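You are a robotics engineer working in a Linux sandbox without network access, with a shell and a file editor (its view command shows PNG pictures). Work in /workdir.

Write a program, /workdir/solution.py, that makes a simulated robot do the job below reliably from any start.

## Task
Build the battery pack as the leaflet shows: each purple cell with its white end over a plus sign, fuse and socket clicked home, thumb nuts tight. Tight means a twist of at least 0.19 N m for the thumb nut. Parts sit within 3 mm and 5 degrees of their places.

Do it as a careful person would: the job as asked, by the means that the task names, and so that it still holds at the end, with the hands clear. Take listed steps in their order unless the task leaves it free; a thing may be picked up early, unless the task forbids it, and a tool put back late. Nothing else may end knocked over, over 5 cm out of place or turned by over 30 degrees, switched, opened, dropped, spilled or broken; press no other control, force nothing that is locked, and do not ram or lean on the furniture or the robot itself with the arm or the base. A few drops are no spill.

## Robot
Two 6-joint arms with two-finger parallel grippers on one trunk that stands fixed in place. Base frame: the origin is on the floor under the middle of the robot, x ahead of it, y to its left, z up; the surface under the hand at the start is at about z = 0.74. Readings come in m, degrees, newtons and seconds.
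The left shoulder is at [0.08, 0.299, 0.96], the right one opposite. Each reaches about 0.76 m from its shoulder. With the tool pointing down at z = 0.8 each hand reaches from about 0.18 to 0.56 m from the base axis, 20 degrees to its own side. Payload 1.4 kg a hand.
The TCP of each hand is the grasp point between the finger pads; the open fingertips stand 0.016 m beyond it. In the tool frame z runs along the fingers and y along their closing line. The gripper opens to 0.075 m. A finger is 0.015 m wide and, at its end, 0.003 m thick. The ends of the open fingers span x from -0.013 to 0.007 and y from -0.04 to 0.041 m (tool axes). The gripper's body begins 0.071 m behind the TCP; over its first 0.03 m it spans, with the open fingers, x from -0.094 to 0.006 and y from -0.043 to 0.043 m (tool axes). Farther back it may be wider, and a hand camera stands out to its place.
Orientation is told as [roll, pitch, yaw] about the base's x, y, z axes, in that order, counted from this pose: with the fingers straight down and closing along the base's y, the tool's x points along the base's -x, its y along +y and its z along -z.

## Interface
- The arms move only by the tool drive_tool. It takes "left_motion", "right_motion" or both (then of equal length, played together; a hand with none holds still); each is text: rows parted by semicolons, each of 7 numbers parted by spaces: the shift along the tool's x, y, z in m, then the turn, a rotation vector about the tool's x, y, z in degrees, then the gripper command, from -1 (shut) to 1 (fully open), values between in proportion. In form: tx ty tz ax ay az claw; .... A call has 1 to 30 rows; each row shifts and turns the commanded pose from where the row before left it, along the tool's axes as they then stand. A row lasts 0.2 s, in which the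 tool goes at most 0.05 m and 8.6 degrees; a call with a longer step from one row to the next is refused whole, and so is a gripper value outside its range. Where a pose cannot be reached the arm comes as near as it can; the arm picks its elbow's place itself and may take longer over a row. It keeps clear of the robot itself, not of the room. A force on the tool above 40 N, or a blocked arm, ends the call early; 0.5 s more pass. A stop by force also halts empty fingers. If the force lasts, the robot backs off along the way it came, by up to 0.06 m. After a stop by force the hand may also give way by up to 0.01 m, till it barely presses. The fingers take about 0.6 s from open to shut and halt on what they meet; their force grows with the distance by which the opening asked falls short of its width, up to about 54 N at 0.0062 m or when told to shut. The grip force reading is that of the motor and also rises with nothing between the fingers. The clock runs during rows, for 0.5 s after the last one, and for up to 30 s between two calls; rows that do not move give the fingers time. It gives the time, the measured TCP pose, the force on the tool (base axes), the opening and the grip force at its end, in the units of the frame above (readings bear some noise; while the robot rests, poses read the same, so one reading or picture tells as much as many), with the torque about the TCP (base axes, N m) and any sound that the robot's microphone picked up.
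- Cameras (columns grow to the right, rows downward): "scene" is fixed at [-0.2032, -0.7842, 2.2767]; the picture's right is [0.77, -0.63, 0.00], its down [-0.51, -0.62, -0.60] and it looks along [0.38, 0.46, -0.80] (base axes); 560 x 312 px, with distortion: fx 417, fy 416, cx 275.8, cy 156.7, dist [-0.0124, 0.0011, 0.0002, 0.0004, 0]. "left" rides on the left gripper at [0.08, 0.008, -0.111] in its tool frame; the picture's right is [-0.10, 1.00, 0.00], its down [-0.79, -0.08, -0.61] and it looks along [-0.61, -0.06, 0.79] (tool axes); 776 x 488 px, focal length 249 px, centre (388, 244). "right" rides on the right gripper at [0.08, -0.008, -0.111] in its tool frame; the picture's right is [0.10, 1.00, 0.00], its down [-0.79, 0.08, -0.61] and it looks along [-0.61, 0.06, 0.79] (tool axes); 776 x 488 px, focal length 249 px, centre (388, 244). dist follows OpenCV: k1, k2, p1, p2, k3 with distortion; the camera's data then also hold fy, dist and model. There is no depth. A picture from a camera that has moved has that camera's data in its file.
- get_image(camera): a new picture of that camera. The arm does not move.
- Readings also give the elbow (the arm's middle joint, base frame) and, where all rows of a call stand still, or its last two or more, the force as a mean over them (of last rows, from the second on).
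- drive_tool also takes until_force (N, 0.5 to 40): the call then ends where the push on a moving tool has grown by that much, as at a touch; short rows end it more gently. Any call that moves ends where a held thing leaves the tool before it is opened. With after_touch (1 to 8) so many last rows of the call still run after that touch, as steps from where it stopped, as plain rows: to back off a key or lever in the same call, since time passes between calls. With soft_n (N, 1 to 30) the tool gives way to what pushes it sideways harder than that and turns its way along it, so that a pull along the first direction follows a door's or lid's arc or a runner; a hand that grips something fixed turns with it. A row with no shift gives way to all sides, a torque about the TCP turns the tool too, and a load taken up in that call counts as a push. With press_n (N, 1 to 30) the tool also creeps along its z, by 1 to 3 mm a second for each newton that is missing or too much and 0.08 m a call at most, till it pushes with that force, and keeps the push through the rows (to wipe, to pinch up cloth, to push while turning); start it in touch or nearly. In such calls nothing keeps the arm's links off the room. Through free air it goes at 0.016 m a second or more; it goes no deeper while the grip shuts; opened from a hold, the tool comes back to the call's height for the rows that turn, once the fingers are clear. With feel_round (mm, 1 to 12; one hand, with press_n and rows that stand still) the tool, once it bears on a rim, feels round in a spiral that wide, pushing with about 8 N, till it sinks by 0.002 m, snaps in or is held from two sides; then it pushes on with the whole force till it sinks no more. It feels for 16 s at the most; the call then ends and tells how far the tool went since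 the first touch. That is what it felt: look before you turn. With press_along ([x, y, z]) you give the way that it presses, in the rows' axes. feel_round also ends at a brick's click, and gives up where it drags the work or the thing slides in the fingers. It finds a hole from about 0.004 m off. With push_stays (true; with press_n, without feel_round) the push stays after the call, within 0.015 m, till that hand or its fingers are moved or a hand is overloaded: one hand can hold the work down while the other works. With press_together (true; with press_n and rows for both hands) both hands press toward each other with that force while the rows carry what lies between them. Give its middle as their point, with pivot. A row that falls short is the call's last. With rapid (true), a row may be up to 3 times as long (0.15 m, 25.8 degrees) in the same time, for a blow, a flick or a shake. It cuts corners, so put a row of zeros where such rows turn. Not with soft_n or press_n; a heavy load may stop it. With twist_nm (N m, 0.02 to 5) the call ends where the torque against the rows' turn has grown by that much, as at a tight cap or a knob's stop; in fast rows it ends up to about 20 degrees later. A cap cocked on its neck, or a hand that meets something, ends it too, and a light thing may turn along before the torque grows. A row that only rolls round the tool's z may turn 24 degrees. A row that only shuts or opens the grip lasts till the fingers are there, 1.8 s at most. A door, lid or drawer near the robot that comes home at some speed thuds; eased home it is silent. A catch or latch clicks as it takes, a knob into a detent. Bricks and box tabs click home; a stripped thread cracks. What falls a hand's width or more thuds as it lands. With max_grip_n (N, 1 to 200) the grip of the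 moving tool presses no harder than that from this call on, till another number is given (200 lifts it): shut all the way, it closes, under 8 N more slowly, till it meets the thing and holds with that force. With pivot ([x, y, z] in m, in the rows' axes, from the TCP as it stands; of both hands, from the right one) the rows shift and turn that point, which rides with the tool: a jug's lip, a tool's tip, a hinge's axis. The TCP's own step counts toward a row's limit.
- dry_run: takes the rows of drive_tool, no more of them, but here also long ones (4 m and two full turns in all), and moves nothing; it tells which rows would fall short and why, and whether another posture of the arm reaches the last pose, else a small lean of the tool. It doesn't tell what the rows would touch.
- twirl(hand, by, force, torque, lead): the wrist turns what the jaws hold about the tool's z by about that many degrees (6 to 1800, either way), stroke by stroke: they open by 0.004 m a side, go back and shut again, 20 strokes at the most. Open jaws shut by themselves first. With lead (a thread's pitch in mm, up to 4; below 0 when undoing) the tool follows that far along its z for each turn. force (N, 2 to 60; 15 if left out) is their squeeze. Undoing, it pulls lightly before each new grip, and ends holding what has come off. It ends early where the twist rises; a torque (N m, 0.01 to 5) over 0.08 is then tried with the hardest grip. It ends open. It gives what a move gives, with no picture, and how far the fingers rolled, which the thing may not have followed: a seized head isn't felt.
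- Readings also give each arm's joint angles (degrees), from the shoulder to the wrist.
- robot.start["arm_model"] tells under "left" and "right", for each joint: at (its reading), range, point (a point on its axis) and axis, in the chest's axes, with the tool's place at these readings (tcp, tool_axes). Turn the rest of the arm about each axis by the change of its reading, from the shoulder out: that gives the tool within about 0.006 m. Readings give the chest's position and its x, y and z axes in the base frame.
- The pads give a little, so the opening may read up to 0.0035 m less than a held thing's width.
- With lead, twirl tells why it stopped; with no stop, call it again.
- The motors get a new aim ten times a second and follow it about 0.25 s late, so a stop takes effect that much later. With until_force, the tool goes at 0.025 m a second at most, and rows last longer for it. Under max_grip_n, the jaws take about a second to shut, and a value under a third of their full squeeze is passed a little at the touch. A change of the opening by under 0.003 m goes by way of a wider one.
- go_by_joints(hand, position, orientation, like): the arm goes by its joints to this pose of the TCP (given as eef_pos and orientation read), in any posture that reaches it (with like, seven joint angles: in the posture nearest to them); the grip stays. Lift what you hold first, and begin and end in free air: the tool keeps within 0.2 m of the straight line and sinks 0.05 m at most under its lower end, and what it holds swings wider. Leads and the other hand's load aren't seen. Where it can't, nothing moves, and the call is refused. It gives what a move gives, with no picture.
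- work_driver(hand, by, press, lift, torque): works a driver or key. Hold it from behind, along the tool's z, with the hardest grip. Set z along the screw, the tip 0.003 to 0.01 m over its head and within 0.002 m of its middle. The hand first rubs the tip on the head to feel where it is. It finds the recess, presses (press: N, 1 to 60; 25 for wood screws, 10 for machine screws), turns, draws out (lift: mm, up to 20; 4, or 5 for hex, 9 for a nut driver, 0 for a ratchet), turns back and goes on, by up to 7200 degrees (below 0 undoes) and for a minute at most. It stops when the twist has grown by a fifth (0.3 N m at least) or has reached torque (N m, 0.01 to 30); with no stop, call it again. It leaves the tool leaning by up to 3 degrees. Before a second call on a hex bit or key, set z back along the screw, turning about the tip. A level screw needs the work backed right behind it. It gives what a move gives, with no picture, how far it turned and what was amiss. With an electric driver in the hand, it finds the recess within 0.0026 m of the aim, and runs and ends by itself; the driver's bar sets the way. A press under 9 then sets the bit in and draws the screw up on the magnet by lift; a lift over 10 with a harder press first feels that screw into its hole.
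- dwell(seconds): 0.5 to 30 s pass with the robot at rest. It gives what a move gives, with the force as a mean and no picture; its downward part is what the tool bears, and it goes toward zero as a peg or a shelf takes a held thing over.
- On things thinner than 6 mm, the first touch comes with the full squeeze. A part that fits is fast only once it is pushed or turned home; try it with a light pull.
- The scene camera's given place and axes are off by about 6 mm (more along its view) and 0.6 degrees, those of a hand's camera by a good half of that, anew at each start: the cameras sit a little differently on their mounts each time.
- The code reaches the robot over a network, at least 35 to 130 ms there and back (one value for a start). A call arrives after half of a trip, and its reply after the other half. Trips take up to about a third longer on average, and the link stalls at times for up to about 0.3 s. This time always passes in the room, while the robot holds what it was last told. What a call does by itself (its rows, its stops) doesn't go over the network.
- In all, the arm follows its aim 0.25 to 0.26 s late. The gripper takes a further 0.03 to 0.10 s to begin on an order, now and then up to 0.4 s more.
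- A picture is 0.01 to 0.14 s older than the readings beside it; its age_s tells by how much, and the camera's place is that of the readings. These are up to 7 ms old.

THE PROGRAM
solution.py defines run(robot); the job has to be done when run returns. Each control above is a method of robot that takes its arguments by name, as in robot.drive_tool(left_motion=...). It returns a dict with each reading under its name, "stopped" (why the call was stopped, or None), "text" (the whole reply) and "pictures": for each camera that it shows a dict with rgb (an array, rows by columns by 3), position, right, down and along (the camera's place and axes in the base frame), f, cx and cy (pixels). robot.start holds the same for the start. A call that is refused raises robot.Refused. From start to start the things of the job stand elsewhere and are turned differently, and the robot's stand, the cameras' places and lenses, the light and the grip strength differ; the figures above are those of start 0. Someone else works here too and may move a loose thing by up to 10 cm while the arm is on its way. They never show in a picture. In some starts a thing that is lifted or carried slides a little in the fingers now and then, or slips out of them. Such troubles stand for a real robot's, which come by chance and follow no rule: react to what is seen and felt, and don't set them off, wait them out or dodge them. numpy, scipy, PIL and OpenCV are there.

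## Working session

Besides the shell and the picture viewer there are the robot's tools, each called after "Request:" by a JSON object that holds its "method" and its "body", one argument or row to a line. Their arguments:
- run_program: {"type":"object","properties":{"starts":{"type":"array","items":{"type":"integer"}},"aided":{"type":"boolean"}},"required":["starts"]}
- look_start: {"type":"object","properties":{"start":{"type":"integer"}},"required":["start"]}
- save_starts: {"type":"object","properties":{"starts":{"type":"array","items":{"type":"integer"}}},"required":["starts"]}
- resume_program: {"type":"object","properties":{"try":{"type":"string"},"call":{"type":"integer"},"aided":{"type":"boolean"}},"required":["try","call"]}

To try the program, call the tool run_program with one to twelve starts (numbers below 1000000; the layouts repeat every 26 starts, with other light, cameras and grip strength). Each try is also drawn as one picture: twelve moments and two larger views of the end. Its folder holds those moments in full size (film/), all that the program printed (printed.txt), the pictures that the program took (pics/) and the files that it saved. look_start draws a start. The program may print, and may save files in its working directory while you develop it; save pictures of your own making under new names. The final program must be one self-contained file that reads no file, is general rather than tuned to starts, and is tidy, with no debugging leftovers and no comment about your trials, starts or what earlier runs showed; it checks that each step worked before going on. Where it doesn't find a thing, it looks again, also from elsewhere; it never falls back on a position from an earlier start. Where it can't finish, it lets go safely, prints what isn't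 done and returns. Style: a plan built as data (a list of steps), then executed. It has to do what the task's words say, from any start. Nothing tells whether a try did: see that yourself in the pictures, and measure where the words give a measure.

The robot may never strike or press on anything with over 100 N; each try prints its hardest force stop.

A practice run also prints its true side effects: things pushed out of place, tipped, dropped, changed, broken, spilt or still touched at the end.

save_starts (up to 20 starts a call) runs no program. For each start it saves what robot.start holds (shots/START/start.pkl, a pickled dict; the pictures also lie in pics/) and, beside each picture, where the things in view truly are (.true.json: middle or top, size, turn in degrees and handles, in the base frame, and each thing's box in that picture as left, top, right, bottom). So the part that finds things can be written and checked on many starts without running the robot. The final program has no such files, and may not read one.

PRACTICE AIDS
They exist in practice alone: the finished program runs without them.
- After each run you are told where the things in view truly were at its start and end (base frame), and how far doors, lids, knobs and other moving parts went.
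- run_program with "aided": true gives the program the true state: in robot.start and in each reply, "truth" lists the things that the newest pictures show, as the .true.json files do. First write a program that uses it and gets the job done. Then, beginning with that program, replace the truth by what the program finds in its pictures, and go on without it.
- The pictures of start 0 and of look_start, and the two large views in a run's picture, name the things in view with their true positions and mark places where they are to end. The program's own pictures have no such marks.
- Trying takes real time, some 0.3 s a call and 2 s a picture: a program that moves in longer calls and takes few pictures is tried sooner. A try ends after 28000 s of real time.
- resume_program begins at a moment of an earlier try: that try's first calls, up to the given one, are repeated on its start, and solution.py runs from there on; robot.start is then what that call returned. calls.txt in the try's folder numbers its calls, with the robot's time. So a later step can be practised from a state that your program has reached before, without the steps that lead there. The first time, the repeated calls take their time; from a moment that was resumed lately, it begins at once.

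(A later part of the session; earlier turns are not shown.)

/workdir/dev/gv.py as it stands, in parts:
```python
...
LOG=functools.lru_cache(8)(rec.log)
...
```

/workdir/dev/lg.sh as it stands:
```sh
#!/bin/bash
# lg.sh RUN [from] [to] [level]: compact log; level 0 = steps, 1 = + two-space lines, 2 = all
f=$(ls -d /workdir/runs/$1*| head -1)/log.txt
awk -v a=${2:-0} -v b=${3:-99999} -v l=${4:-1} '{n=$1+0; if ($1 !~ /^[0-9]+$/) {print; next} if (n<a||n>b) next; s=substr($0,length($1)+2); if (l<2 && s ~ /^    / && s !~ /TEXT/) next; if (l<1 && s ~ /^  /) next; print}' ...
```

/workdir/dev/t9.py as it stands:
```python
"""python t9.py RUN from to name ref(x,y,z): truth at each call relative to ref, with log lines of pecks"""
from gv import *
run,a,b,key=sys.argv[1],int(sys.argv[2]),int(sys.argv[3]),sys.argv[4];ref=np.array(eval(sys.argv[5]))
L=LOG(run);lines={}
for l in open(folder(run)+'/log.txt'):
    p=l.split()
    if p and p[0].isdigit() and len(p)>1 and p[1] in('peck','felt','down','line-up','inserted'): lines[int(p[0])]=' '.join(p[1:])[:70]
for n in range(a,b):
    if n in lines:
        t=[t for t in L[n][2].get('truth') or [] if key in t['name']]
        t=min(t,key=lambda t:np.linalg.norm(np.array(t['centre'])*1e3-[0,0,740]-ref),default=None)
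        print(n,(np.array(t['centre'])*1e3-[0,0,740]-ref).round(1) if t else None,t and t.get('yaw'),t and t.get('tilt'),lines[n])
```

```bash
cd /workdir/dev; python t9.py 037_start16 322 506 board "(586,-127,32)" | sed -E 's/ +/ /g; s/\. / /g; s/release.*//' | cut -c1-90 | awk '!/peck/ || NR%3==0' | head -70; W=130 ./lg.sh 037_start16 270 506 1 | grep -v line-up | head -30
```

```text
323 [ 2 1 10.] -89.0 1 line-up 1.62 2.64 
326 [ 2 1 16.] -89.0 1 line-up 1.16 3.58 
331 [ 4 0 13.] -89.0 1 down 9.75 [ 2.2 0.1 3.5 0.1 -0.4 0.2] [-1.5 -1.2 0.6]
332 [19 -1 11.] -89.0 4 felt 0 [-0.7 -5 18.4]
333 [19 -1 11.] -89.0 4 inserted 15.99 2.00 [16.1 -0.8 11.3 2.2 -4.3 0.5]
358 [-192 -156 -22.] 103.0 0 down [-0.6 -1.5 0 -0 -0.1 -0.1] [-0.1 0 1.3]
364 [ 3 2 12.] -90.0 0 line-up 1.85 0.69 
369 [ 4 0 14.] -90.0 0 line-up 1.17 0.38 
374 [3 2 8.] -90.0 1 down 9.75 [-0.1 0.5 -0.8 0.5 -0.1 -0 ] [3.5 0 0.4]
375 [3 2 9.] -90.0 1 down 6.50 [-0.7 1.3 2.4 0.9 -0.1 0 ] [ 3.6 -1 3.8]
376 [-7 1 12.] -86.0 4 felt 0 [ 0.9 -0.2 5.2]
377 [-7 1 12.] -86.0 4 inserted 16.80 2.00 [-9.3 1.5 12.2 2.5 -3.7 3.3]
382 [ 1 -1 13.] -90.0 2 line-up 2.85 0.54 
387 [ 5 0 18.] -90.0 0 line-up 3.23 5.63 
390 [ 1 -1 11.] -90.0 2 line-up 1.74 2.39 
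395 [3 2 9.] -90.0 1 peck 2 [-0.8 1.6 -0.9] [ 2.9 -0.9 7.1]
398 [ 6 1 11.] -90.0 1 peck 5 [2.4 0.9 1.1] [ 2 -2 8.8]
401 [3 2 8.] -89.0 1 peck 8 [ 0.1 1.7 -1.3] [-4.9 -2.8 3.6]
404 [ 6 8 14.] -90.0 3 peck 11 [2.1 7.3 2.9] [ 2.6 -4.1 9.2]
407 [0 5 9.] -89.0 1 peck 14 [-4.3 4.4 -1.6] [-5.8 -1.8 5 ]
410 [2 3 8.] -89.0 0 peck 17 [-2.3 1.8 -1.8] [ 0.5 -0.8 4.9]
413 [2 3 8.] -89.0 1 peck 20 [-1.1 -0.3 -1.4] [-4.6 -0.5 3.4]
415 [1 0 8.] -88.0 2 felt 0 [-4.1 1 2.9]
416 [1 0 8.] -88.0 2 inserted 12.40 2.00 [-1.7 0.4 9 1.2 -2.3 2.2]
421 [2 1 9.] -90.0 1 line-up 1.90 3.21 
424 [ 2 1 16.] -89.0 1 line-up 1.88 3.96 
427 [ 1 0 11.] -90.0 1 line-up 1.12 1.96 
433 [-1 1 7.] -87.0 1 felt 0 [-1.3 -2.3 6.7]
434 [-1 1 7.] -87.0 1 inserted 10.43 2.00 [-3.1 0.7 7.3 1.5 -0.7 3 ]
439 [ 1 0 11.] -90.0 2 line-up 1.77 1.16 
442 [ 2 0 10.] -90.0 1 line-up 1.01 2.20 
445 [ 5 2 10.] -90.0 1 peck 0 [1.4 3.2 2.4] [ 2.3 -1.3 7.6]
448 [ 6 2 10.] -90.0 0 peck 3 [3.2 3.8 2.5] [ 2.9 -1.2 6.9]
451 [3 3 8.] -90.0 1 peck 6 [-0.5 3.9 0.7] [-4.3 -0.4 2.8]
454 [3 1 8.] -89.0 1 peck 9 [-1.1 2.8 0.9] [-5.4 -1.4 1.9]
457 [3 1 8.] -90.0 1 peck 12 [-0.3 0.5 0.6] [-5.5 0.1 2.7]
460 [ 3 -2 8.] -90.0 1 peck 15 [-0.4 -1.5 1 ] [-5.3 -1.3 4.1]
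463 [ 6 0 10.] -90.0 0 peck 18 [ 5.1 -0.1 2.8] [2.2 0 6 ]
466 [ 7 2 10.] -90.0 0 peck 21 [4.4 3 2.6] [-5.2 -1 3.3]
467 [ 7 5 10.] -90.0 0 felt 0 [-4 -4 4.8]
468 [ 7 5 10.] -90.0 0 inserted 12.85 2.00 [ 3.2 4.7 10.2 0.6 -0.9 -0.1]
489 [-180 -160 -22.] -116.0 0 down [ 0.5 0.2 0.2 -0.1 -0.1 -0.1] [0.2 0.4 0.9]
494 [ 1 4 15.] -89.0 1 line-up 4.57 0.70 
497 [ 1 1 13.] -90.0 1 line-up 0.88 0.60 
502 [ 4 -1 12.] -91.0 1 down 11.24 [ 0.7 -0.4 0.7 -0.4 -0.1 -0.2] [-0.2 0.1 0.4]
503 [ 3 -1 8.] -91.0 1 down 7.50 [-0.4 -0.7 0.3 -0.4 0.1 -0.2] [-2.8 -1.1 2.9]
504 [ 3 -1 8.] -91.0 1 down 3.75 [-0.1 -1.6 3.2 -0.4 0.2 -0.3] [-2.2 -1.3 9.5]
505 [-1 1 1.] -91.0 2 felt 0 [3.3 1.4 4.4]
271 audit fuse 0.55 1.20 0.24
271 audit socket 0.65 2.23 2.40
277 match board 0.68 -> [0.66, 0.27, 0.67, 0.66, 0.17, 0.19, 0.13, 0.26, 0.27, 0.19] [0.5 -0.5 -0.2 -0.8 -2.5 0.1]
277 plan first 0.00 last 0.50 direct 1.83
277 move board [363 -320 10] right w 20 open 34.00 skew 0 cost 0.25 joints [15 38 101 51 21 -57] direct
288 DROPPED board at [404 -260 92] housing [572 -26 2]
288 TROUBLE the right arm was stopped on its way: PRACTICE DROP
301 match board 0.00 -> [0.72] [-15 -13.5 0.7 2.8 -1.3 123.1]
307 match board 0.72 -> [0.66, 0.13, 0.14, 0.67, 0.52, 0.21, 0.23, 0.12, 0.19, 0.19] [-0.3 1 -0.7 -2 -1.5 0.1]
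307 plan first 0.10 last 0.50 direct 3.48
307 move board [389 -273 10] right w 20 open 34.00 skew 0 cost 1.21 joints [13 54 70 75 10 -22] direct
332 TEXT out of reach | ["right hand out of reach, approached as far as the arm can: row 3 (row 3: the arm can't take that pose fr
333 inserted 15.99 2.00 [16.1 -0.8 11.3 2.2 -4.3 0.5]
338 TROUBLE the board can't be set down as it is held
352 audit fuse 0.59 0.72 0.50
352 audit socket 0.66 1.31 0.37
352 plan first 0.36 last 0.50 direct 2.97
352 move board [400 -275 10] right w 20 open 34.00 skew 0 cost 1.39 joints [24 36 105 41 25 -81] direct
376 TEXT out of reach | ["right hand out of reach, approached as far as the arm can: row 3 (row 3: the arm can't take that pose fr
377 inserted 16.80 2.00 [-9.3 1.5 12.2 2.5 -3.7 3.3]
415 TEXT out of reach | ["right hand out of reach, approached as far as the arm can: row 3 (row 3: the arm can't take that pose fr
416 inserted 12.40 2.00 [-1.7 0.4 9 1.2 -2.3 2.2]
433 TEXT out of reach | ["right hand out of reach, approached as far as the arm can: row 3 (row 3: the arm can't take that pose fr
434 inserted 10.43 2.00 [-3.1 0.7 7.3 1.5 -0.7 3 ]
467 TEXT None | ['the right tool went since the first touch: [0.0001, 0.0034, -0.0001]']
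468 inserted 12.85 2.00 [3.2 4.7 10.2 0.6 -0.9 -0.1]
469 TROUBLE the board does not go in
483 audit fuse 0.56 1.44 0.39
483 audit socket 0.61 1.38 1.12
483 plan first 0.68 last 0.50 direct 1.66
```

```bash
cd /workdir/dev; W=150 ./lg.sh 037_start3 400 1010 1 | grep -v "line-up\|audit\|plan first\|  end \|touch" | awk '/thumb nut 1 t/,/thumb nut 2 t/' | head -70
```

```text
(no output)
```

```bash
cd /workdir/dev; W=160 ./lg.sh 037_start3 0 1010 1 | grep -v "line-up\|audit\|plan first\|  end \|touch " | sed -n '/== thumb nut 1/,/== thumb nut 2/p' | head -70
```

```text
390 ===== thumb nut 1 t 798 cpu 171
399 match nut 0.59 -> [0.56, 0.41, 0.46, 0.47, 0.26, 0.33, 0.25, 0.36, 0.37, 0.27] [-2.6 0.2 2.8 -0.3 2.4 -0.2]
399 move nut [542 -418 12] right w 24.00 open 38.00 skew 0.00 cost 0.20 joints [-9 71 28 77 13 -0] direct
408 TROUBLE the fingers did not get hold of the nut
414 match nut 0.56 -> [0.19, 0.3, 0.32, 0.28, 0.23, 0.28] [-48.8 80.9 0.5 -146.9 1.7 -72 ]
424 match nut 0.32 -> [0.91] [91.9 -50.3 -4.9 0.3 -38.5 -14.2]
430 match nut 0.91 -> [0.83] [-1.3 0.8 0.8 0 0 13.6]
430 move nut [632 -468 8] right w 24.00 open 38.00 skew 0.00 cost 1.34 joints [-12 72 28 55 21 38] direct
440 TEXT None | ['heard: thud']
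441 DROPPED nut at [462 79 228] housing [468 -33 2]
441 TROUBLE the right arm was stopped on its way: PRACTICE DROP
455 match nut 0.00 -> [0.6, 0.6, 0.64, 0.45, 0.46, 0.35] [-234 -38.2 -1.4 123.4 -121.3 3.2]
461 match nut 0.64 -> [0.69, 0.7, 0.68, 0.7, 0.5, 0.36] [3.8 -1.5 2.5 6.6 0.4 57 ]
461 relay 90.71 then left inf usable 476
461 move nut [232 40 8] left w 24.00 open 38.00 skew 0.00 cost 1.88 joints [-43 26 120 30 11 -101] [360 40 8]
472 stop r8l: the held thing left the tool
472 TROUBLE the nut is not in the fingers
485 match nut 0.00 -> [0.73] [-1 2.9 -0.8 -170.2 55.6 0 ]
491 match nut 0.73 -> [0.73] [-0.5 -1.2 1.7 0 0 -17.6]
491 relay 91.94 then left inf usable 476
491 move nut [232 42 8] left w 25.50 open 39.50 skew 0.00 cost 3.54 joints [-60 34 101 42 1 15] [360 40 8]
505 relay 90.39 then left inf usable 476
505 move nut [360 40 8] right w 24.00 open 38.00 skew 0.00 cost 1.88 joints [54 56 59 63 0 -66] [375 50 8]
522 relay 90.40 then left inf usable 476
522 move nut [375 50 8] left w 24.00 open 38.00 skew 0.00 cost 1.88 joints [-45 41 88 48 1 96] [370 85 8]
538 relay 91.41 then left inf usable 476
538 move nut [370 85 8] right w 24.00 open 38.00 skew 0.00 cost 2.80 joints [57 60 52 67 0 -103] [335 60 8]
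555 relay 91.80 then left inf usable 476
555 move nut [335 60 8] left w 24.00 open 38.00 skew 0.00 cost 3.31 joints [-38 41 88 48 1 -37] [370 100 8]
573 relay 91.92 then left inf usable 476
573 move nut [370 100 8] left w 24.00 open 38.00 skew 0.00 cost 3.33 joints [-27 37 97 44 1 -86] [335 100 8]
587 relay 91.99 then left inf usable 476
587 move nut [335 100 8] left w 24.00 open 38.00 skew 0.00 cost 3.38 joints [-44 31 107 40 1 98] [350 20 8]
601 relay 92.70 then left inf usable 476
601 move nut [350 20 8] left w 24.00 open 38.00 skew 0.00 cost 4.18 joints [-48 48 74 55 1 33] [365 80 8]
615 relay 92.81 then left inf usable 476
615 move nut [365 80 8] right w 24.00 open 38.00 skew 0.00 cost 4.26 joints [56 65 40 73 0 -63] [350 90 8]
633 relay 93.39 then left inf usable 476
633 move nut [350 90 8] left w 24.00 open 38.00 skew 0.00 cost 4.82 joints [-33 40 90 47 1 -32] [335 95 8]
648 relay 93.43 then left inf usable 476
648 move nut [335 95 8] left w 24.00 open 38.00 skew 0.00 cost 4.84 joints [-31 32 105 40 1 -90] [340 165 8]
665 TROUBLE no grasp takes the nut to its place
665 relay 93.66 then left inf usable 476
665 move nut [340 165 8] left w 24.00 open 38.00 skew 0.00 cost 4.91 joints [-37 26 118 33 -4 104] [325 125 8]
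682 relay 93.97 then left inf usable 476
682 move nut [325 125 8] left w 24.00 open 38.00 skew 0.00 cost 5.34 joints [-41 37 98 47 -2 40] [375 115 8]
698 relay 93.86 then left inf usable 475
698 move nut [375 115 8] right w 24.00 open 38.00 skew 0.00 cost 5.21 joints [59 67 36 75 0 -100] [360 10 8]
716 relay 94.73 then left inf usable 476
716 move nut [360 10 8] right w 24.00 open 38.00 skew 0.00 cost 6.23 joints [43 56 60 63 0 43] [375 40 8]
733 relay 94.92 then left inf usable 476
733 move nut [375 40 8] left w 24.00 open 38.00 skew 0.00 cost 6.29 joints [-47 42 86 49 1 94] [340 5 8]
749 relay 94.77 then left inf usable 476
749 move nut [340 5 8] right w 24.00 open 38.00 skew 0.00 cost 6.28 joints [50 55 62 62 0 -10] [370 40 8]
764 relay 94.94 then left inf usable 476
764 move nut [370 40 8] right w 24.00 open 38.00 skew 0.00 cost 6.41 joints [54 58 55 66 0 -65] [375 45 8]
778 relay 95.63 then left inf usable 476
778 move nut [375 45 8] left w 24.00 open 38.00 skew 0.00 cost 6.84 joints [-45 52 68 62 -2 37] [340 15 8]
789 stop r9l: the held thing left the tool
789 TROUBLE the left arm was stopped on its way: stop r9l: the held thing left the tool
802 match nut 0.00 -> [0.67, 0.67, 0.61, 0.48, 0.67, 0.7] [45.2 7.3 2.1 0.7 -24.8 2.7]
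808 match nut 0.70 -> [0.63, 0.65, 0.57, 0.64, 0.45, 0.49, 0.62, 0.62, 0.47, 0.48] [2.3 0.5 -1.6 -0.2 4.2 -1.8]
808 move nut [405 40 9] left w 25.50 open 39.50 skew 0.00 cost 4.13 joints [-49 36 106 11 -38 -62] direct
826 TEXT None | ['the left tool went since the first touch: [-0.0001, -0.0005, 0.0]']
827 inserted 5.19 0.00 [-0.9 -3 4.5 -0.2 -3.3 0.1]
830 seat 0.07 0.13 miss 1.50 0.30 [0 1.5 0.3 0 0 0 ]
837 seat 0.05 0.09 miss 1.05 0.62 [-1 -0.4 -0.6 0 0 0 ]
837 match nut 0.05 -> [0.05, 0.47, 0.65, 0.68, 0.38, 0.39, 0.48, 0.0, 0.44] [41.8 -11.7 -51.4 -119.5 -7.5 -126.7]
837 seat 0.68 miss 61.92 66.83 [40.9 -14.8 -46.9 -10.4 88.9 0 ]
837 TROUBLE the thumb nut 1 does not sit in its place
```

```bash
cd /workdir/dev; W=160 ./lg.sh 037_start5 0 1010 1 | grep -v "line-up\|audit\|plan first\|  end \|touch " | sed -n '/== thumb nut 3/,/== thumb nut 4/p' | head -70
```

```text
484 ===== thumb nut 3 t 910 cpu 147
484 move nut [371 -377 14] right w 25.50 open 39.50 skew 0.00 cost 0.00 joints [-11 35 97 47 0 -18] direct
496 DROPPED nut at [442 -197 78] housing [418 17 2]
496 TROUBLE the right arm was stopped on its way: PRACTICE DROP
509 match nut 0.00 -> [0.64, 0.3, 0.72] [21.3 -68.4 12.2 -121.4 -103.3 -23.8]
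515 match nut 0.72 -> [0.64, 0.68, 0.39, 0.53, 0.69, 0.67, 0.28, 0.24, 0.2, 0.22] [-0.1 1.5 -3 -16.8 -161.6 -67.7]
515 move nut [463 -263 17] right w 25.50 open 39.50 skew 0.00 cost 0.13 joints [-8 48 78 58 -16 78] direct
538 TEXT stop r3r: it sank and bears again, or is held from two sides| ['the right tool went since the first touch: [0.0018, -0.0002, -0.0127]', 'stopped in row
539 inserted -7.16 0.00 [0.5 0 -7.6 0.7 1.7 -0.5]
542 seat 0.72 0.63 miss 0.72 8.20 [0.7 -0.1 -8.2 0 0 0 ]
550 seat 0.35 0.25 miss 0.52 2.39 [0.4 0.3 -2.4 0 0 0 ]
550 match nut 0.35 -> [0.69, 0.02, 0.28, 0.6, 0.21, 0.0, 0.0, 0.0, 0.16, 0.0] [1.9 0.1 -1.9 1.6 -1.7 131.3]
550 seat 0.69 miss 2.39 9.51 [2.4 0.1 -9.5 0 0 0 ]
550 TROUBLE the thumb nut 3 does not sit in its place
550 move nut [445 -128 52] right w 24.00 open 38.00 skew 0.00 cost 0.02 joints [31 50 59 73 3 -45] direct
571 TEXT stop r3r: it sank and bears again, or is held from two sides| ['the right tool went since the first touch: [0.0032, -0.0032, -0.0138]', 'stopped in row
572 inserted -8.17 0.00 [4.1 -2.1 -8.3 0.4 -0.2 0.6]
575 seat 0.27 0.18 miss 1.78 2.65 [1.5 0.9 -2.7 0 0 0 ]
582 seat 0.44 0.34 miss 0.85 2.16 [0.8 0.3 -2.2 0 0 0 ]
582 match nut 0.44 -> [0.58, 0.0, 0.41, 0.56, 0.12, 0.05, 0.0, 0.0, 0.21, 0.0] [-1.1 0 3.1 123.3 129.7 0.6]
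582 seat 0.58 miss 25.90 20.34 [3.1 -2 -5.1 -111.3 140.3 0 ]
582 TROUBLE the thumb nut 3 does not sit in its place
582 relay 89.98 then left inf usable 508
582 move nut [446 -130 56] right w 24.00 open 38.00 skew 0.00 cost 1.32 joints [29 39 80 61 -1 -98] [315 -170 8]
592 TEXT stop r17r: the held thing left the tool| ['heard: thud', 'stopped in row 17 (right hand): the held thing left the tool; the commanded pose is now the m
592 TROUBLE the right arm was stopped on its way: stop r17r: the held thing left the tool
605 match nut 0.00 -> [0.76] [40.6 -0.4 0.1 -178.5 -13.8 0 ]
611 match nut 0.76 -> [0.64, 0.66, 0.65, 0.66, 0.66, 0.42, 0.0, 0.63, 0.0, 0.0] [0.3 -1.1 -0.4 0 0 -52 ]
611 relay 91.62 then left inf usable 501
611 move nut [378 -173 8] right w 24.00 open 38.00 skew 0.00 cost 3.03 joints [14 35 101 43 -1 82] [310 -140 8]
618 TROUBLE the fingers don't get round the nut
624 match nut 0.66 -> [0.67, 0.66, 0.0, 0.67, 0.66, 0.0, 0.45, 0.66, 0.0, 0.0] [0.5 -0.9 -0.4 0 0 7.5]
624 relay 92.57 then left inf usable 489
624 move nut [379 -174 8] right w 24.00 open 38.00 skew 0.00 cost 3.52 joints [23 32 104 37 -9 -46] [310 -120 8]
641 relay 91.79 then left inf usable 496
641 move nut [310 -120 8] right w 24.00 open 38.00 skew 0.00 cost 3.22 joints [43 26 116 37 -1 -102] [290 -95 8]
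655 relay 91.77 then left inf usable 498
655 move nut [290 -95 8] right w 24.00 open 38.00 skew 0.00 cost 3.24 joints [37 33 104 42 -1 43] [310 -150 8]
669 relay 92.20 then left inf usable 490
669 move nut [310 -150 8] left w 24.00 open 38.00 skew 0.00 cost 3.06 joints [-63 67 36 72 10 77] [310 -55 8]
684 relay 92.55 then left inf usable 495
684 move nut [310 -55 8] left w 24.00 open 38.00 skew 0.00 cost 3.88 joints [-61 48 75 54 0 88] [305 30 8]
699 relay 93.10 then left inf usable 499
699 move nut [305 30 8] left w 24.00 open 38.00 skew 0.00 cost 4.50 joints [-50 43 86 49 0 9] [325 -15 8]
713 relay 93.26 then left inf usable 501
713 move nut [325 -15 8] right w 24.00 open 38.00 skew 0.00 cost 4.68 joints [53 39 91 48 -1 -92] [320 -5 8]
728 relay 93.29 then left inf usable 502
728 move nut [320 -5 8] right w 24.00 open 38.00 skew 0.00 cost 4.75 joints [45 46 79 54 -1 50] [320 -35 8]
744 relay 93.39 then left inf usable 501
744 move nut [320 -35 8] right w 24.00 open 38.00 skew 0.00 cost 4.78 joints [48 44 83 52 -1 -17] [285 -125 8]
758 relay 94.54 then left inf usable 497
758 move nut [285 -125 8] right w 24.00 open 38.00 skew 0.00 cost 5.99 joints [30 24 119 35 -1 95] [310 -180 8]
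777 relay 94.80 then left inf usable 500
777 move nut [310 -180 8] right w 24.00 open 38.00 skew 0.00 cost 6.27 joints [34 21 124 33 -1 -102] [310 -170 8]
785 TROUBLE the nut is not in the fingers
787 STUCK the thumb nut 3 could not be put in
787 truth (([445., 160., 61]), -136.0, 0) seat [442.5 -127.7 61.3]
787 ===== thumb nut 4 t 1642 cpu 370
```

```bash
cd /workdir/dev; python - <<'E'
from gv import *
L=LOG('037_start5')
def show(L,n,ref):
    T=[t for t in L[n][2].get('truth') or [] if 'nut' in t['name']]
    t=min(T,key=lambda t:np.linalg.norm(np.array(t['centre'])*1e3-[0,0,740]-ref),default=None)
    print(n,t and {k:v for k,v in t.items() if k not in('name','box')})
for n in (509,515,522,530,538,542,550,571,575,605): show(L,n,np.array([445,-150,40]))
L=LOG('037_start3');print()
for n in (399,405,408,414,430,461,808,826,830): show(L,n,np.array([542,-418,12]) if n<440 else np.array([400,60,20]))
E
W=160 ./lg.sh 037_start3 399 409 2;W=160 ./lg.sh 037_start3 808 837 2 | grep -v "housing\|settle"
```

```text
509 {'centre': [0.445, 0.16, 0.801], 'size': [0.026, 0.026, 0.015], 'yaw': -136.0, 'tilt': 0, 'foot_top_z': [0.794, 0.809]}
515 {'centre': [0.445, 0.16, 0.801], 'size': [0.026, 0.026, 0.015], 'yaw': -136.0, 'tilt': 0, 'foot_top_z': [0.794, 0.809]}
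522 {'centre': [0.445, 0.16, 0.801], 'size': [0.026, 0.026, 0.015], 'yaw': -136.0, 'tilt': 0, 'foot_top_z': [0.794, 0.809]}
530 {'centre': [0.445, 0.16, 0.801], 'size': [0.026, 0.026, 0.015], 'yaw': -136.0, 'tilt': 0, 'foot_top_z': [0.794, 0.809]}
538 {'centre': [0.445, 0.16, 0.801], 'size': [0.026, 0.026, 0.015], 'yaw': -136.0, 'tilt': 0, 'foot_top_z': [0.794, 0.809]}
542 {'centre': [0.445, 0.16, 0.801], 'size': [0.026, 0.026, 0.015], 'yaw': -136.0, 'tilt': 0, 'foot_top_z': [0.794, 0.809]}
550 {'centre': [0.445, 0.16, 0.801], 'size': [0.026, 0.026, 0.015], 'yaw': -136.0, 'tilt': 0, 'foot_top_z': [0.794, 0.809]}
571 {'centre': [0.445, 0.16, 0.801], 'size': [0.026, 0.026, 0.015], 'yaw': -136.0, 'tilt': 0, 'foot_top_z': [0.794, 0.809]}
575 {'centre': [0.445, 0.16, 0.801], 'size': [0.026, 0.026, 0.015], 'yaw': -136.0, 'tilt': 0, 'foot_top_z': [0.794, 0.809]}
605 {'centre': [0.445, 0.16, 0.801], 'size': [0.026, 0.026, 0.015], 'yaw': -136.0, 'tilt': 0, 'foot_top_z': [0.794, 0.809]}

399 {'centre': [0.544, -0.414, 0.751], 'size': [0.026, 0.026, 0.015], 'yaw': 24.0, 'tilt': 43, 'foot_top_z': [0.734, 0.767]}
405 {'centre': [0.544, -0.414, 0.751], 'size': [0.026, 0.026, 0.015], 'yaw': 24.0, 'tilt': 43, 'foot_top_z': [0.734, 0.767]}
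408 {'centre': [0.61, -0.372, 0.747], 'size': [0.026, 0.026, 0.015], 'yaw': -141.0, 'tilt': 0, 'foot_top_z': [0.74, 0.755]}
414 {'centre': [0.435, -0.222, 0.747], 'size': [0.026, 0.026, 0.015], 'yaw': -175.0, 'tilt': 0, 'foot_top_z': [0.74, 0.755]}
430 {'centre': [0.61, -0.372, 0.747], 'size': [0.026, 0.026, 0.015], 'yaw': -141.0, 'tilt': 0, 'foot_top_z': [0.74, 0.755]}
461 {'centre': [0.232, 0.043, 0.747], 'size': [0.026, 0.026, 0.015], 'yaw': -49.0, 'tilt': 180, 'foot_top_z': [0.74, 0.755]}
808 {'centre': [0.435, -0.222, 0.747], 'size': [0.026, 0.026, 0.015], 'yaw': -175.0, 'tilt': 0, 'foot_top_z': [0.74, 0.755]}
826 {'centre': [0.435, -0.222, 0.747], 'size': [0.026, 0.026, 0.015], 'yaw': -175.0, 'tilt': 0, 'foot_top_z': [0.74, 0.755]}
830 {'centre': [0.435, -0.222, 0.747], 'size': [0.026, 0.026, 0.015], 'yaw': -175.0, 'tilt': 0, 'foot_top_z': [0.74, 0.755]}
 File "/workdir/dev/src/l_job.py", line 182, in persist
 action()
 ~~~~~~^^
 File "/workdir/dev/src/l_job.py", line 249, in action
 thing = self.fetch(seat)
 File "/workdir/dev/src/l_job.py", line 97, in fetch
 self.take(move)
 ~~~~~~~~~^^^^^^
 File "/workdir/dev/src/k_handle.py", line 284, in take
 self.load.check()
 ~~~~~~~~~~~~~~~^^
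 File "/workdir/dev/src/k_handle.py", line 55, in check
 raise Trouble("the %s is not in the fingers" % self.thing.kind.name)
d_hand.Trouble: the fuse is not in the fingers

During handling of the above exception, another exception occurred:

Traceback (most recent call last):
 File "/workdir/dev/src/l_job.py", line 168, in recover
 self.put_away()
 ~~~~~~~~~~~~~^^
 File "/workdir/dev/src/k_handle.py", line 328, in put_away
 load.check()
 ~~~~~~~~~~^^
 File "/workdir/dev/src/k_handle.py", line 55, in check
 raise Trouble("the %s is not in the fingers" % self.thing.kind.name)
d_hand.Trouble: the fuse is not in the fingers

399 match nut 0.59 -> [0.56, 0.41, 0.46, 0.47, 0.26, 0.33, 0.25, 0.36, 0.37, 0.27] [-2.6 0.2 2.8 -0.3 2.4 -0.2]
399 plan first 0.05 last 0.03 direct 3.30
399 move nut [542 -418 12] right w 24.00 open 38.00 skew 0.00 cost 0.20 joints [-9 71 28 77 13 -0] direct
402 hover 0.49 0.40 69 [0.8 1.3 0.2 0 0 0.4]
404 settle 0.72 0.81
405 down [1.4 -1.1 3.8 -0.2 -0.1 0 ] [-1.8 -0.1 1.4]
406 gap 0.00 of 24.00
408 TROUBLE the fingers did not get hold of the nut
 File "/workdir/dev/src/l_job.py", line 182, in persist
 action()
 ~~~~~~^^
 File "/workdir/dev/src/l_job.py", line 249, in action
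 thing = self.fetch(seat)
 File "/workdir/dev/src/l_job.py", line 97, in fetch
 self.take(move)
 ~~~~~~~~~^^^^^^
 File "/workdir/dev/src/k_handle.py", line 284, in take
 self.load.check()
 ~~~~~~~~~~~~~~~^^
 File "/workdir/dev/src/k_handle.py", line 55, in check
 raise Trouble("the %s is not in the fingers" % self.thing.kind.name)
d_hand.Trouble: the fuse is not in the fingers

During handling of the above exception, another exception occurred:

Traceback (most recent call last):
 File "/workdir/dev/src/l_job.py", line 168, in recover
 self.put_away()
 ~~~~~~~~~~~~~^^
 File "/workdir/dev/src/k_handle.py", line 328, in put_away
 load.check()
 ~~~~~~~~~~^^
 File "/workdir/dev/src/k_handle.py", line 55, in check
 raise Trouble("the %s is not in the fingers" % self.thing.kind.name)
d_hand.Trouble: the fuse is not in the fingers

808 match nut 0.70 -> [0.63, 0.65, 0.57, 0.64, 0.45, 0.49, 0.62, 0.62, 0.47, 0.48] [2.3 0.5 -1.6 -0.2 4.2 -1.8]
808 plan first 4.16 last 0.03 direct 4.77
808 move nut [405 40 9] left w 25.50 open 39.50 skew 0.00 cost 4.13 joints [-49 36 106 11 -38 -62] direct
811 hover 0.57 0.35 78 [-1.8 -1.5 -0.7 0 0 -1.1]
814 down [0.4 -0.8 1.2 -0.3 0.1 -0.1] [0.4 -0.1 1.7]
815 gap 24.30 of 25.50
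816 ways [0.20000000298023224] 0
819 held [0.67, 0.67, 0.67] 0 65 [0.9 0 -2.1 0 -0.4 0 ] [-0.1 -0.1 -0.5 0 -0.2 0 ] gap 24.30
819 line-up 0.57 0.84 release [0 0 0 0 0 -0] 33.50
822 down 9.67 [-0.3 0.5 0.2 -0.2 0.2 -0.1] [-0.3 -0.3 0.6]
823 down 6.45 [0.1 0.7 0 -0.1 0.3 -0.1] [-0.3 0.3 1 ]
824 down 3.22 [0.4 0.1 1.4 -0.1 0.2 -0.2] [-2.5 0.3 6.7]
825 down 0.00 [0.3 0 4.1 -0.1 0.2 -0.2] [-0.5 -0.4 10.4]
826 TEXT None | ['the left tool went since the first touch: [-0.0001, -0.0005, 0.0]']
826 felt 0 [-0.9 1.6 6 ]
827 held [0.67, 0.67, 0.68] 0 65 [1.1 0.1 -2 0 -0.4 0 ] [0 0 -0.1 0 -0.1 0 ] gap 24.30
827 inserted 5.19 0.00 [-0.9 -3 4.5 -0.2 -3.3 0.1]
830 seat 0.07 0.13 miss 1.50 0.30 [0 1.5 0.3 0 0 0 ]
837 seat 0.05 0.09 miss 1.05 0.62 [-1 -0.4 -0.6 0 0 0 ]
837 match nut 0.05 -> [0.05, 0.47, 0.65, 0.68, 0.38, 0.39, 0.48, 0.0, 0.44] [41.8 -11.7 -51.4 -119.5 -7.5 -126.7]
837 seat 0.68 miss 61.92 66.83 [40.9 -14.8 -46.9 -10.4 88.9 0 ]
837 TROUBLE the thumb nut 1 does not sit in its place
837 STUCK the thumb nut 1 could not be put in
837 truth (([435., -222., 7]), -175.0, 0) seat [496.6 110.1 61.3]
837 ===== thumb nut 2 t 2031 cpu 644
837 plan first 0.03 last 0.03 direct 0.03
837 move nut [437 -228 8] right w 25.50 open 39.50 skew 0.00 cost 0.00 joints [5 39 92 48 1 93] direct
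```

```bash
cd /workdir/dev; cat src/h_find.py; cat sh.py
```

```text
from g_scene import *  # dev

# ---------------------------------------------------------------- finding things


def quality(fit):
    return np.sqrt(fit.share * fit.agreement) * min(1.0, fit.count / 40)


def best_views(views, place, count):
    """Views that show a place from near by, and from different sides."""
    views = [view for view in views if view.tints_at(place) != UNSEEN]
    ways = np.array([view.camera[:3, 3] - place for view in views]).reshape(-1, 3)
    cost = np.log(np.linalg.norm(ways, axis=1)) + 1.5 * np.maximum(0.75 - unit(ways)[:, 2], 0)
    chosen = []
    while len(chosen) < min(count, len(views)):
        chosen.append(cost.argmin())
        cost += 0.5 * np.exp(-np.sum((unit(ways) - unit(ways[chosen[-1]])) ** 2, 1) / 0.2)
        cost[chosen[-1]] = np.inf
    return [views[i] for i in chosen]


def tipped_by(kind, at, rest):
    """The turn, as a rotation vector, that would bring the thing to lie in that way."""
    ups = (at @ kind.twins)[:, :3, :3] @ rest[2, :3]
    up = ups[ups[:, 2].argmax()]
    return unit(np.cross(up, Z) + 1e-9 * X) * np.arccos(np.clip(up[2], -1, 1))


def lies_level(thing, within=0.05):
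    return min(np.linalg.norm(tipped_by(thing.kind, thing.pose, rest)) for rest in thing.kind.all_rests) < within


def squared_up(kind, at):
    """The pose with a round thing's free turn taken out, and made level if it nearly is."""
    if kind.spin is not None:
        options = at @ turn(kind.spin, np.arange(0, 360, 0.5))
        at = options[(20 * options[:, 2, 2] + options[:, 0, 0] + 20 * options[:, 2, 0] * (kind is NUT)).argmax()]
    tip = min((tipped_by(kind, at, rest) for rest in kind.all_rests), key=np.linalg.norm)
    return nudged(at, np.r_[0, 0, 0, tip]) if np.linalg.norm(tip) * kind.size.max() < 2.2 else at


def locate(scene, thing, views, mm=8.0, degrees=8.0, doubt=True, rise=4.0, lean=None):
    """The best fit of a thing near its pose. In doubt, it may also be tipped, or turned so that it looks alike.

    The fit's score also asks that the thing rests on something, and favours its usual way of lying."""
    kind = thing.kind
    others = scene.behind(thing, thing.place, 40 + kind.size.max() / 2)
    lean = lean or (degrees if kind.holds else 0.3)
    prior = stiffness(np.array([mm, mm, rise if kind.holds else 1.5]), np.array([lean, lean, degrees]))

    def attempt(at):
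        fit = Fit(views, kind.shape, at, prior, others, (4.5, 3, 1.5), 160 if len(views) > 2 else 300, 1.6 * mm)
        skin = apply(fit.pose, kind.skin[:, :3])
        gap = min([skin[:, 2].min()] + [other.distance(skin).min() for other in scene.things if other is not thing])
        fit.score = quality(fit) / (1 + (max(gap - 3, -2.5 - gap, 0) / 7) ** 2)
        fit.score *= 1 if np.linalg.norm(tipped_by(kind, fit.pose, kind.rests[0])) < 1 else 0.9
        fit.score *= 0.75 if scene.is_tall(fit.pose[:3, 3]) and kind.tint in (BLACK, DARK) else 1
        return fit

    def merit(fit):
        marks = [view.marking(kind.shape, at, others) for view, at in zip(views, fit.own)] if kind.holds else 0
        return fit.score + 7 * np.mean(marks)

    best = attempt(thing.pose)
    if doubt and best.score < 0.6 and kind.size.max() > 100 and not lies_level(thing):
        rolled = thing.pose @ turn(Y, np.array([-36, -16, 16, 36] + [144, 180, 216] * (kind in PLATES)))
        best = max([best, *map(attempt, rolled)], key=lambda fit: fit.score)
    if doubt and best.score > 0.15:
        if best.score < 0.7 and kind in (SOCKET, FUSE):
            turned = [shift(*thing.place) @ turn(Z, yaw) @ shift(*-thing.place) @ thing.pose for yaw in range(30, 180, 30)]
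            best = max([best, *map(attempt, turned)], key=lambda fit: fit.score)
        if best.score < 0.7 and kind.holds and kind.size.max() > 100:
            best = max([best, *(attempt(best.pose @ shift(y=along)) for along in (-18, 18))], key=lambda fit: fit.score)
        fits = [best] + [attempt(best.pose @ other) for other in kind.likenesses[1:]]
        note("    alike", kind.name, np.round([(fit.score, merit(fit)) for fit in fits], 2).tolist())  # dev
        best = max(fits, key=merit)
        if 0.3 < best.score < 0.6 and kind.size.max() < 100:
            tipped = [attempt(nudged(best.pose, np.r_[0, 0, 2, 0.3 * axis])) for axis in (X, -X, Y, -Y)]
            best = max([best] + tipped, key=merit)
    best.pose = squared_up(kind, best.pose)
    return best


def clash(thing, others):
    """Whether one of the others, of the same colour, is where the thing would be."""
    kind = thing.kind
    core = apply(thing.pose, np.outer((0, -0.3, 0.3), kind.size * (kind.size == kind.size.max())) + 2 * Z)
    core[:, 2] = np.maximum(core[:, 2], 3)
    return any(other.kind.tint == kind.tint and bool(other.kind.holds) == bool(kind.holds)
               and other.distance(core).min() < 0.5 for other in others)


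def guesses(scene, overhead, kind, count):
    """Things of a kind that lie level on the bench, as the overhead maps suggest them; the likeliest first."""
    small, rated = kind.size.max() < 100, []
    for k, rest in enumerate(kind.rests):
        for match, at in overhead.search(kind.pattern(rest), np.arange(0, 360, 8 if small else 3), count + (15 if small else 80), 16):
            if match > 0.3 and scene.on_bench(at[:3, 3]):
                mistakable = kind.tint in (BLACK, DARK) and any(
                    thing.kind in (MAT, TRAY, CASE) and thing.distance(at[None, :3, 3] + 3 * Z)[0] < 6 for thing in scene.things)
                rated.append((match - 0.25 * (k > 0) - 0.3 * mistakable - 0.3 * scene.is_tall(at[:3, 3]),
                              shift(z=scene.ground(at[:3, 3])) @ at @ rest))
    return [Thing(kind, at) for _, at in sorted(rated, key=lambda entry: -entry[0])]


class Leftovers:
    """What a view shows beyond the known things: for each paint, how much each spot of the picture speaks for it.

    Wide fields of one tint say little, as they are larger than any part. There is a lenient and a strict vote."""

    STEP = 3

    def __init__(self, view, things):
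        tints, square = view.tints[1::self.STEP, 1::self.STEP], np.ones((3, 3), np.uint8)
        pixels = self.STEP * np.indices(tints.shape)[::-1].reshape(2, -1).T + 1
        depth, _, paint, _ = view.trace([(thing.kind.shape, thing.pose) for thing in things], view.rays(pixels))
        expected = cv2.dilate(LIKELY_TINTS[paint].reshape(*tints.shape, -1).astype(np.uint8), square)
        new = np.where(np.take_along_axis(expected, tints[..., None], 2)[..., 0], 0.15, 1.0) * LIKELY_TINTS[:, tints]
        new *= 1 - np.array([cv2.blur(layer, (27, 27)) for layer in new]) ** 2
        strict = np.where(LIKELY_TINTS[:, tints], new, np.where(PAINT_TINTS[:, tints], -0.2, -0.6)) * (tints != UNSEEN)
        lenient = 0.4 * strict + 0.6 * np.array([cv2.dilate(layer, square) for layer in strict])
        votes = np.array([np.maximum(lenient, 0.2 * lenient), strict], np.float32)
        self.view, self.votes = view, np.pad(votes, ((0, 0), (0, 0), (1, 1), (1, 1)))
        self.depth = np.pad(depth.reshape(tints.shape), 1)

    def vote(self, local, paints, strict):
        """The votes for points of these paints, given in the camera's frame. Hidden ones get none."""
        cells = (self.view.pixels(local) + 0.5) / self.STEP + 1
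        column, row = np.moveaxis(cells.clip(0, np.array(self.depth.shape[::-1]) - 1).astype(int), -1, 0)
        return self.votes[int(strict), paints, row, column] * (local[..., 2] < self.depth[row, column] + 6)

    def rate(self, kind, poses, strict):
        """How much of what is left over a thing would account for, in each of the poses."""
        middles, normals, paints = kind.patches
        seen = (inv(self.view.camera) @ poses).astype(np.float32)
        eyes = -(seen[:, None, :3, 3] @ seen[:, :3, :3])
        weights = np.maximum((unit(eyes - middles) * normals).sum(2), 0) * np.where(USUAL_TINTS[paints] == GREY, 0.3, 1)
        return (weights * self.vote(middles @ seen[:, :3, :3].transpose(0, 2, 1) + seen[:, None, :3, 3], paints, strict)).mean(1)


def best_apart(scores, places, count, each):
    """The numbers of the best scores, with at most `each` from one square of the bench."""
    order, taken = [], collections.Counter()
    for i in np.argsort(-scores):
        square = tuple(places[i, :2] // 50)
        taken[square] += 1
        order += [i] * (taken[square] <= each)
        if len(order) == count:
            break
    return order


def hunt(scene, views, kind, low, high):
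    """Things of a kind in an area, however they lie, that would account for what the views show beyond the known things.

    Poses drawn at random where the thing's colour is left over are bettered by ever smaller jolts, and by half turns.
    They score best where many views agree, and where they rest on something."""
    def support(places):
        return (((places[:, None] > lows - 10) & (places[:, None] < highs + 10))[..., :2].all(2) * highs[:, 2]).max(1)

    def rated(poses, strict):
        lowest = (poses[:, 2, :3] @ corners[:3]).min(1) + poses[:, 2, 3]
        afloat = np.maximum(-2 - lowest, lowest - support(poses[:, :3, 3]) - 4).clip(0)
        rates = np.array([sight.rate(kind, poses, strict) for sight in sights])
        return (rates / np.sqrt(np.abs(rates) + 0.02)).sum(0) - afloat / 50

    def jolted(poses, mm, degrees):
        angles = np.radians(degrees) * np.minimum(1, 60 / (kind.size.sum() - kind.size))
        flips = np.pi * np.eye(25, 3)[random.integers(25, size=len(poses))]
        turns = Rotation.from_rotvec(random.normal(0, angles, flips.shape)) * Rotation.from_rotvec(flips)
        poses = poses.copy()
        poses[:, :3, :3] = poses[:, :3, :3] @ turns.as_matrix()
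        poses[:, :3, 3] += random.normal(0, mm, flips.shape)
        return poses

    random, sights = np.random.default_rng(len(views)), [Leftovers(view, scene.things) for view in views]
    corners = np.c_[grid(*kind.shape.bounds.T), np.ones(8)].T
    lows, highs = np.array([thing.bounds() for thing in scene.things], np.float32).transpose(1, 0, 2)
    spots = np.mgrid[low[0]:high[0]:5, low[1]:high[1]:5, 3:70:5].reshape(3, -1).T.astype(np.float32)
    spots = spots[scene.on_bench(spots) & ~scene.is_tall(spots)]
    spots = spots[spots[:, 2] < support(spots) + 28]
    if not (len(spots) and views):
        return
    votes = sum(sight.vote(apply(inv(sight.view.camera), spots), paint_numbers(kind.shape)[0], False) for sight in sights)
    poses = turn(Z, random.uniform(0, 360, 9000)) @ random.choice(kind.all_rests, 9000)
    poses[:, :3, 3] = spots[random.choice(best_apart(votes, spots, 300, 25), len(poses))]
    poses = jolted(poses, 3, 20)
    poses = poses[best_apart(rated(poses, False), poses[:, :3, 3], 48, 12)]
    for size in np.geomspace(1, 0.08, 36):
        tries = np.r_[poses, jolted(np.tile(poses, (40, 1, 1)), 8 * size, 25 * size)]
        scores = rated(tries, size < 0.35).reshape(-1, len(poses))
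        poses = tries.reshape(*scores.shape, 4, 4)[scores.argmax(0), np.arange(len(poses))]
        poses = poses[best_apart(scores.max(0), poses[:, :3, 3], max(int(0.97 * len(poses)), 20), 8)]
    note("   hunt", np.sort(scores.max(0))[::-1][:5].round(2).tolist())  # dev
    while len(poses):
        yield Thing(kind, poses[0])
        ends = poses[:, None] @ kind.twins @ corners
        poses = poses[np.abs(ends - poses[0] @ corners).max((2, 3)).min(1) > 10 + 10 * (kind.spin is not None)]


def plain_score(kind):
    """The score from which a thing is plainly there."""
    return 0.7 if kind.size.max() < 100 else 0.55


def rate(scene, views, things, count, most):
    """Fits at most so many guessed things to the views, till `count` of them are plainly there. Gives the fitted ones."""
    scored, plain = [], []
    for thing in things:
        best = best_views(views, thing.place, 5)
        if best and not clash(thing, scene.things + plain):
            fit = locate(scene, thing, best)
            thing.pose, thing.score = fit.pose, fit.score
            scored.append(thing)
            note("  ", thing.kind.name, fit.share, fit.agreement, fit.score, fit.count, fit.pose[:3, 3].round())  # dev
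            if fit.score > plain_score(thing.kind) and not clash(thing, plain):
                plain.append(thing)
            if len(plain) == count or len(scored) == most:
                break
    return scored


def find(scene, overhead, wanted):
    """Adds to the scene what it lacks and the overhead maps show; `wanted` tells how many there are of each kind."""
    def lacking(kind):
        return wanted[kind] - sum(thing.kind is kind for thing in scene.things)

    scored = [thing for kind in filter(lacking, wanted) for thing in rate(
        scene, overhead.views, guesses(scene, overhead, kind, wanted[kind]), lacking(kind), 2 * lacking(kind) + 5)]
    for thing in sorted(scored, key=lambda thing: -thing.score):
        if thing.score > 0.38 and lacking(thing.kind) and not clash(thing, scene.things):
            thing.sure = thing.score > 0.75 and thing.kind not in (FUSE, SOCKET, BOARD)
            scene.things.append(thing)
"""python sh.py RUN cols size n|a-b ...: sheet of the debug tiles of these calls"""
import sys,glob,cv2,numpy as np
from rec import folder
cols,size=int(sys.argv[2]),int(sys.argv[3]);F=[]
for a in sys.argv[4:]:
    run=sys.argv[1]
    if ':' in a: run,a=a.split(':');run=sys.argv[1].split('_')[0]+'_start'+run
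    lo,hi=(a.split('-')*2)[:2] if '-' in a else (a,a)
    F+=[f for f in sorted(glob.glob(folder(run)+'/dbg/*.jpg')) if int(lo)<=int(f.split('/')[-1][:4])<=int(hi)]
ims=[cv2.resize(cv2.imread(f),(size,size),interpolation=cv2.INTER_AREA) for f in F]
while len(ims)%cols: ims.append(ims[0]*0)
cv2.imwrite('/workdir/v/a.png',np.vstack([np.hstack(ims[i:i+cols]) for i in range(0,len(ims),cols)]))
```

```bash
cd /workdir/dev; python sh.py 037_start5 7 180 509-550 3:808-837 && python -c "
import cv2;print(cv2.imread('/workdir/v/a.png').shape)"
```

```text
(900, 1260, 3)
```

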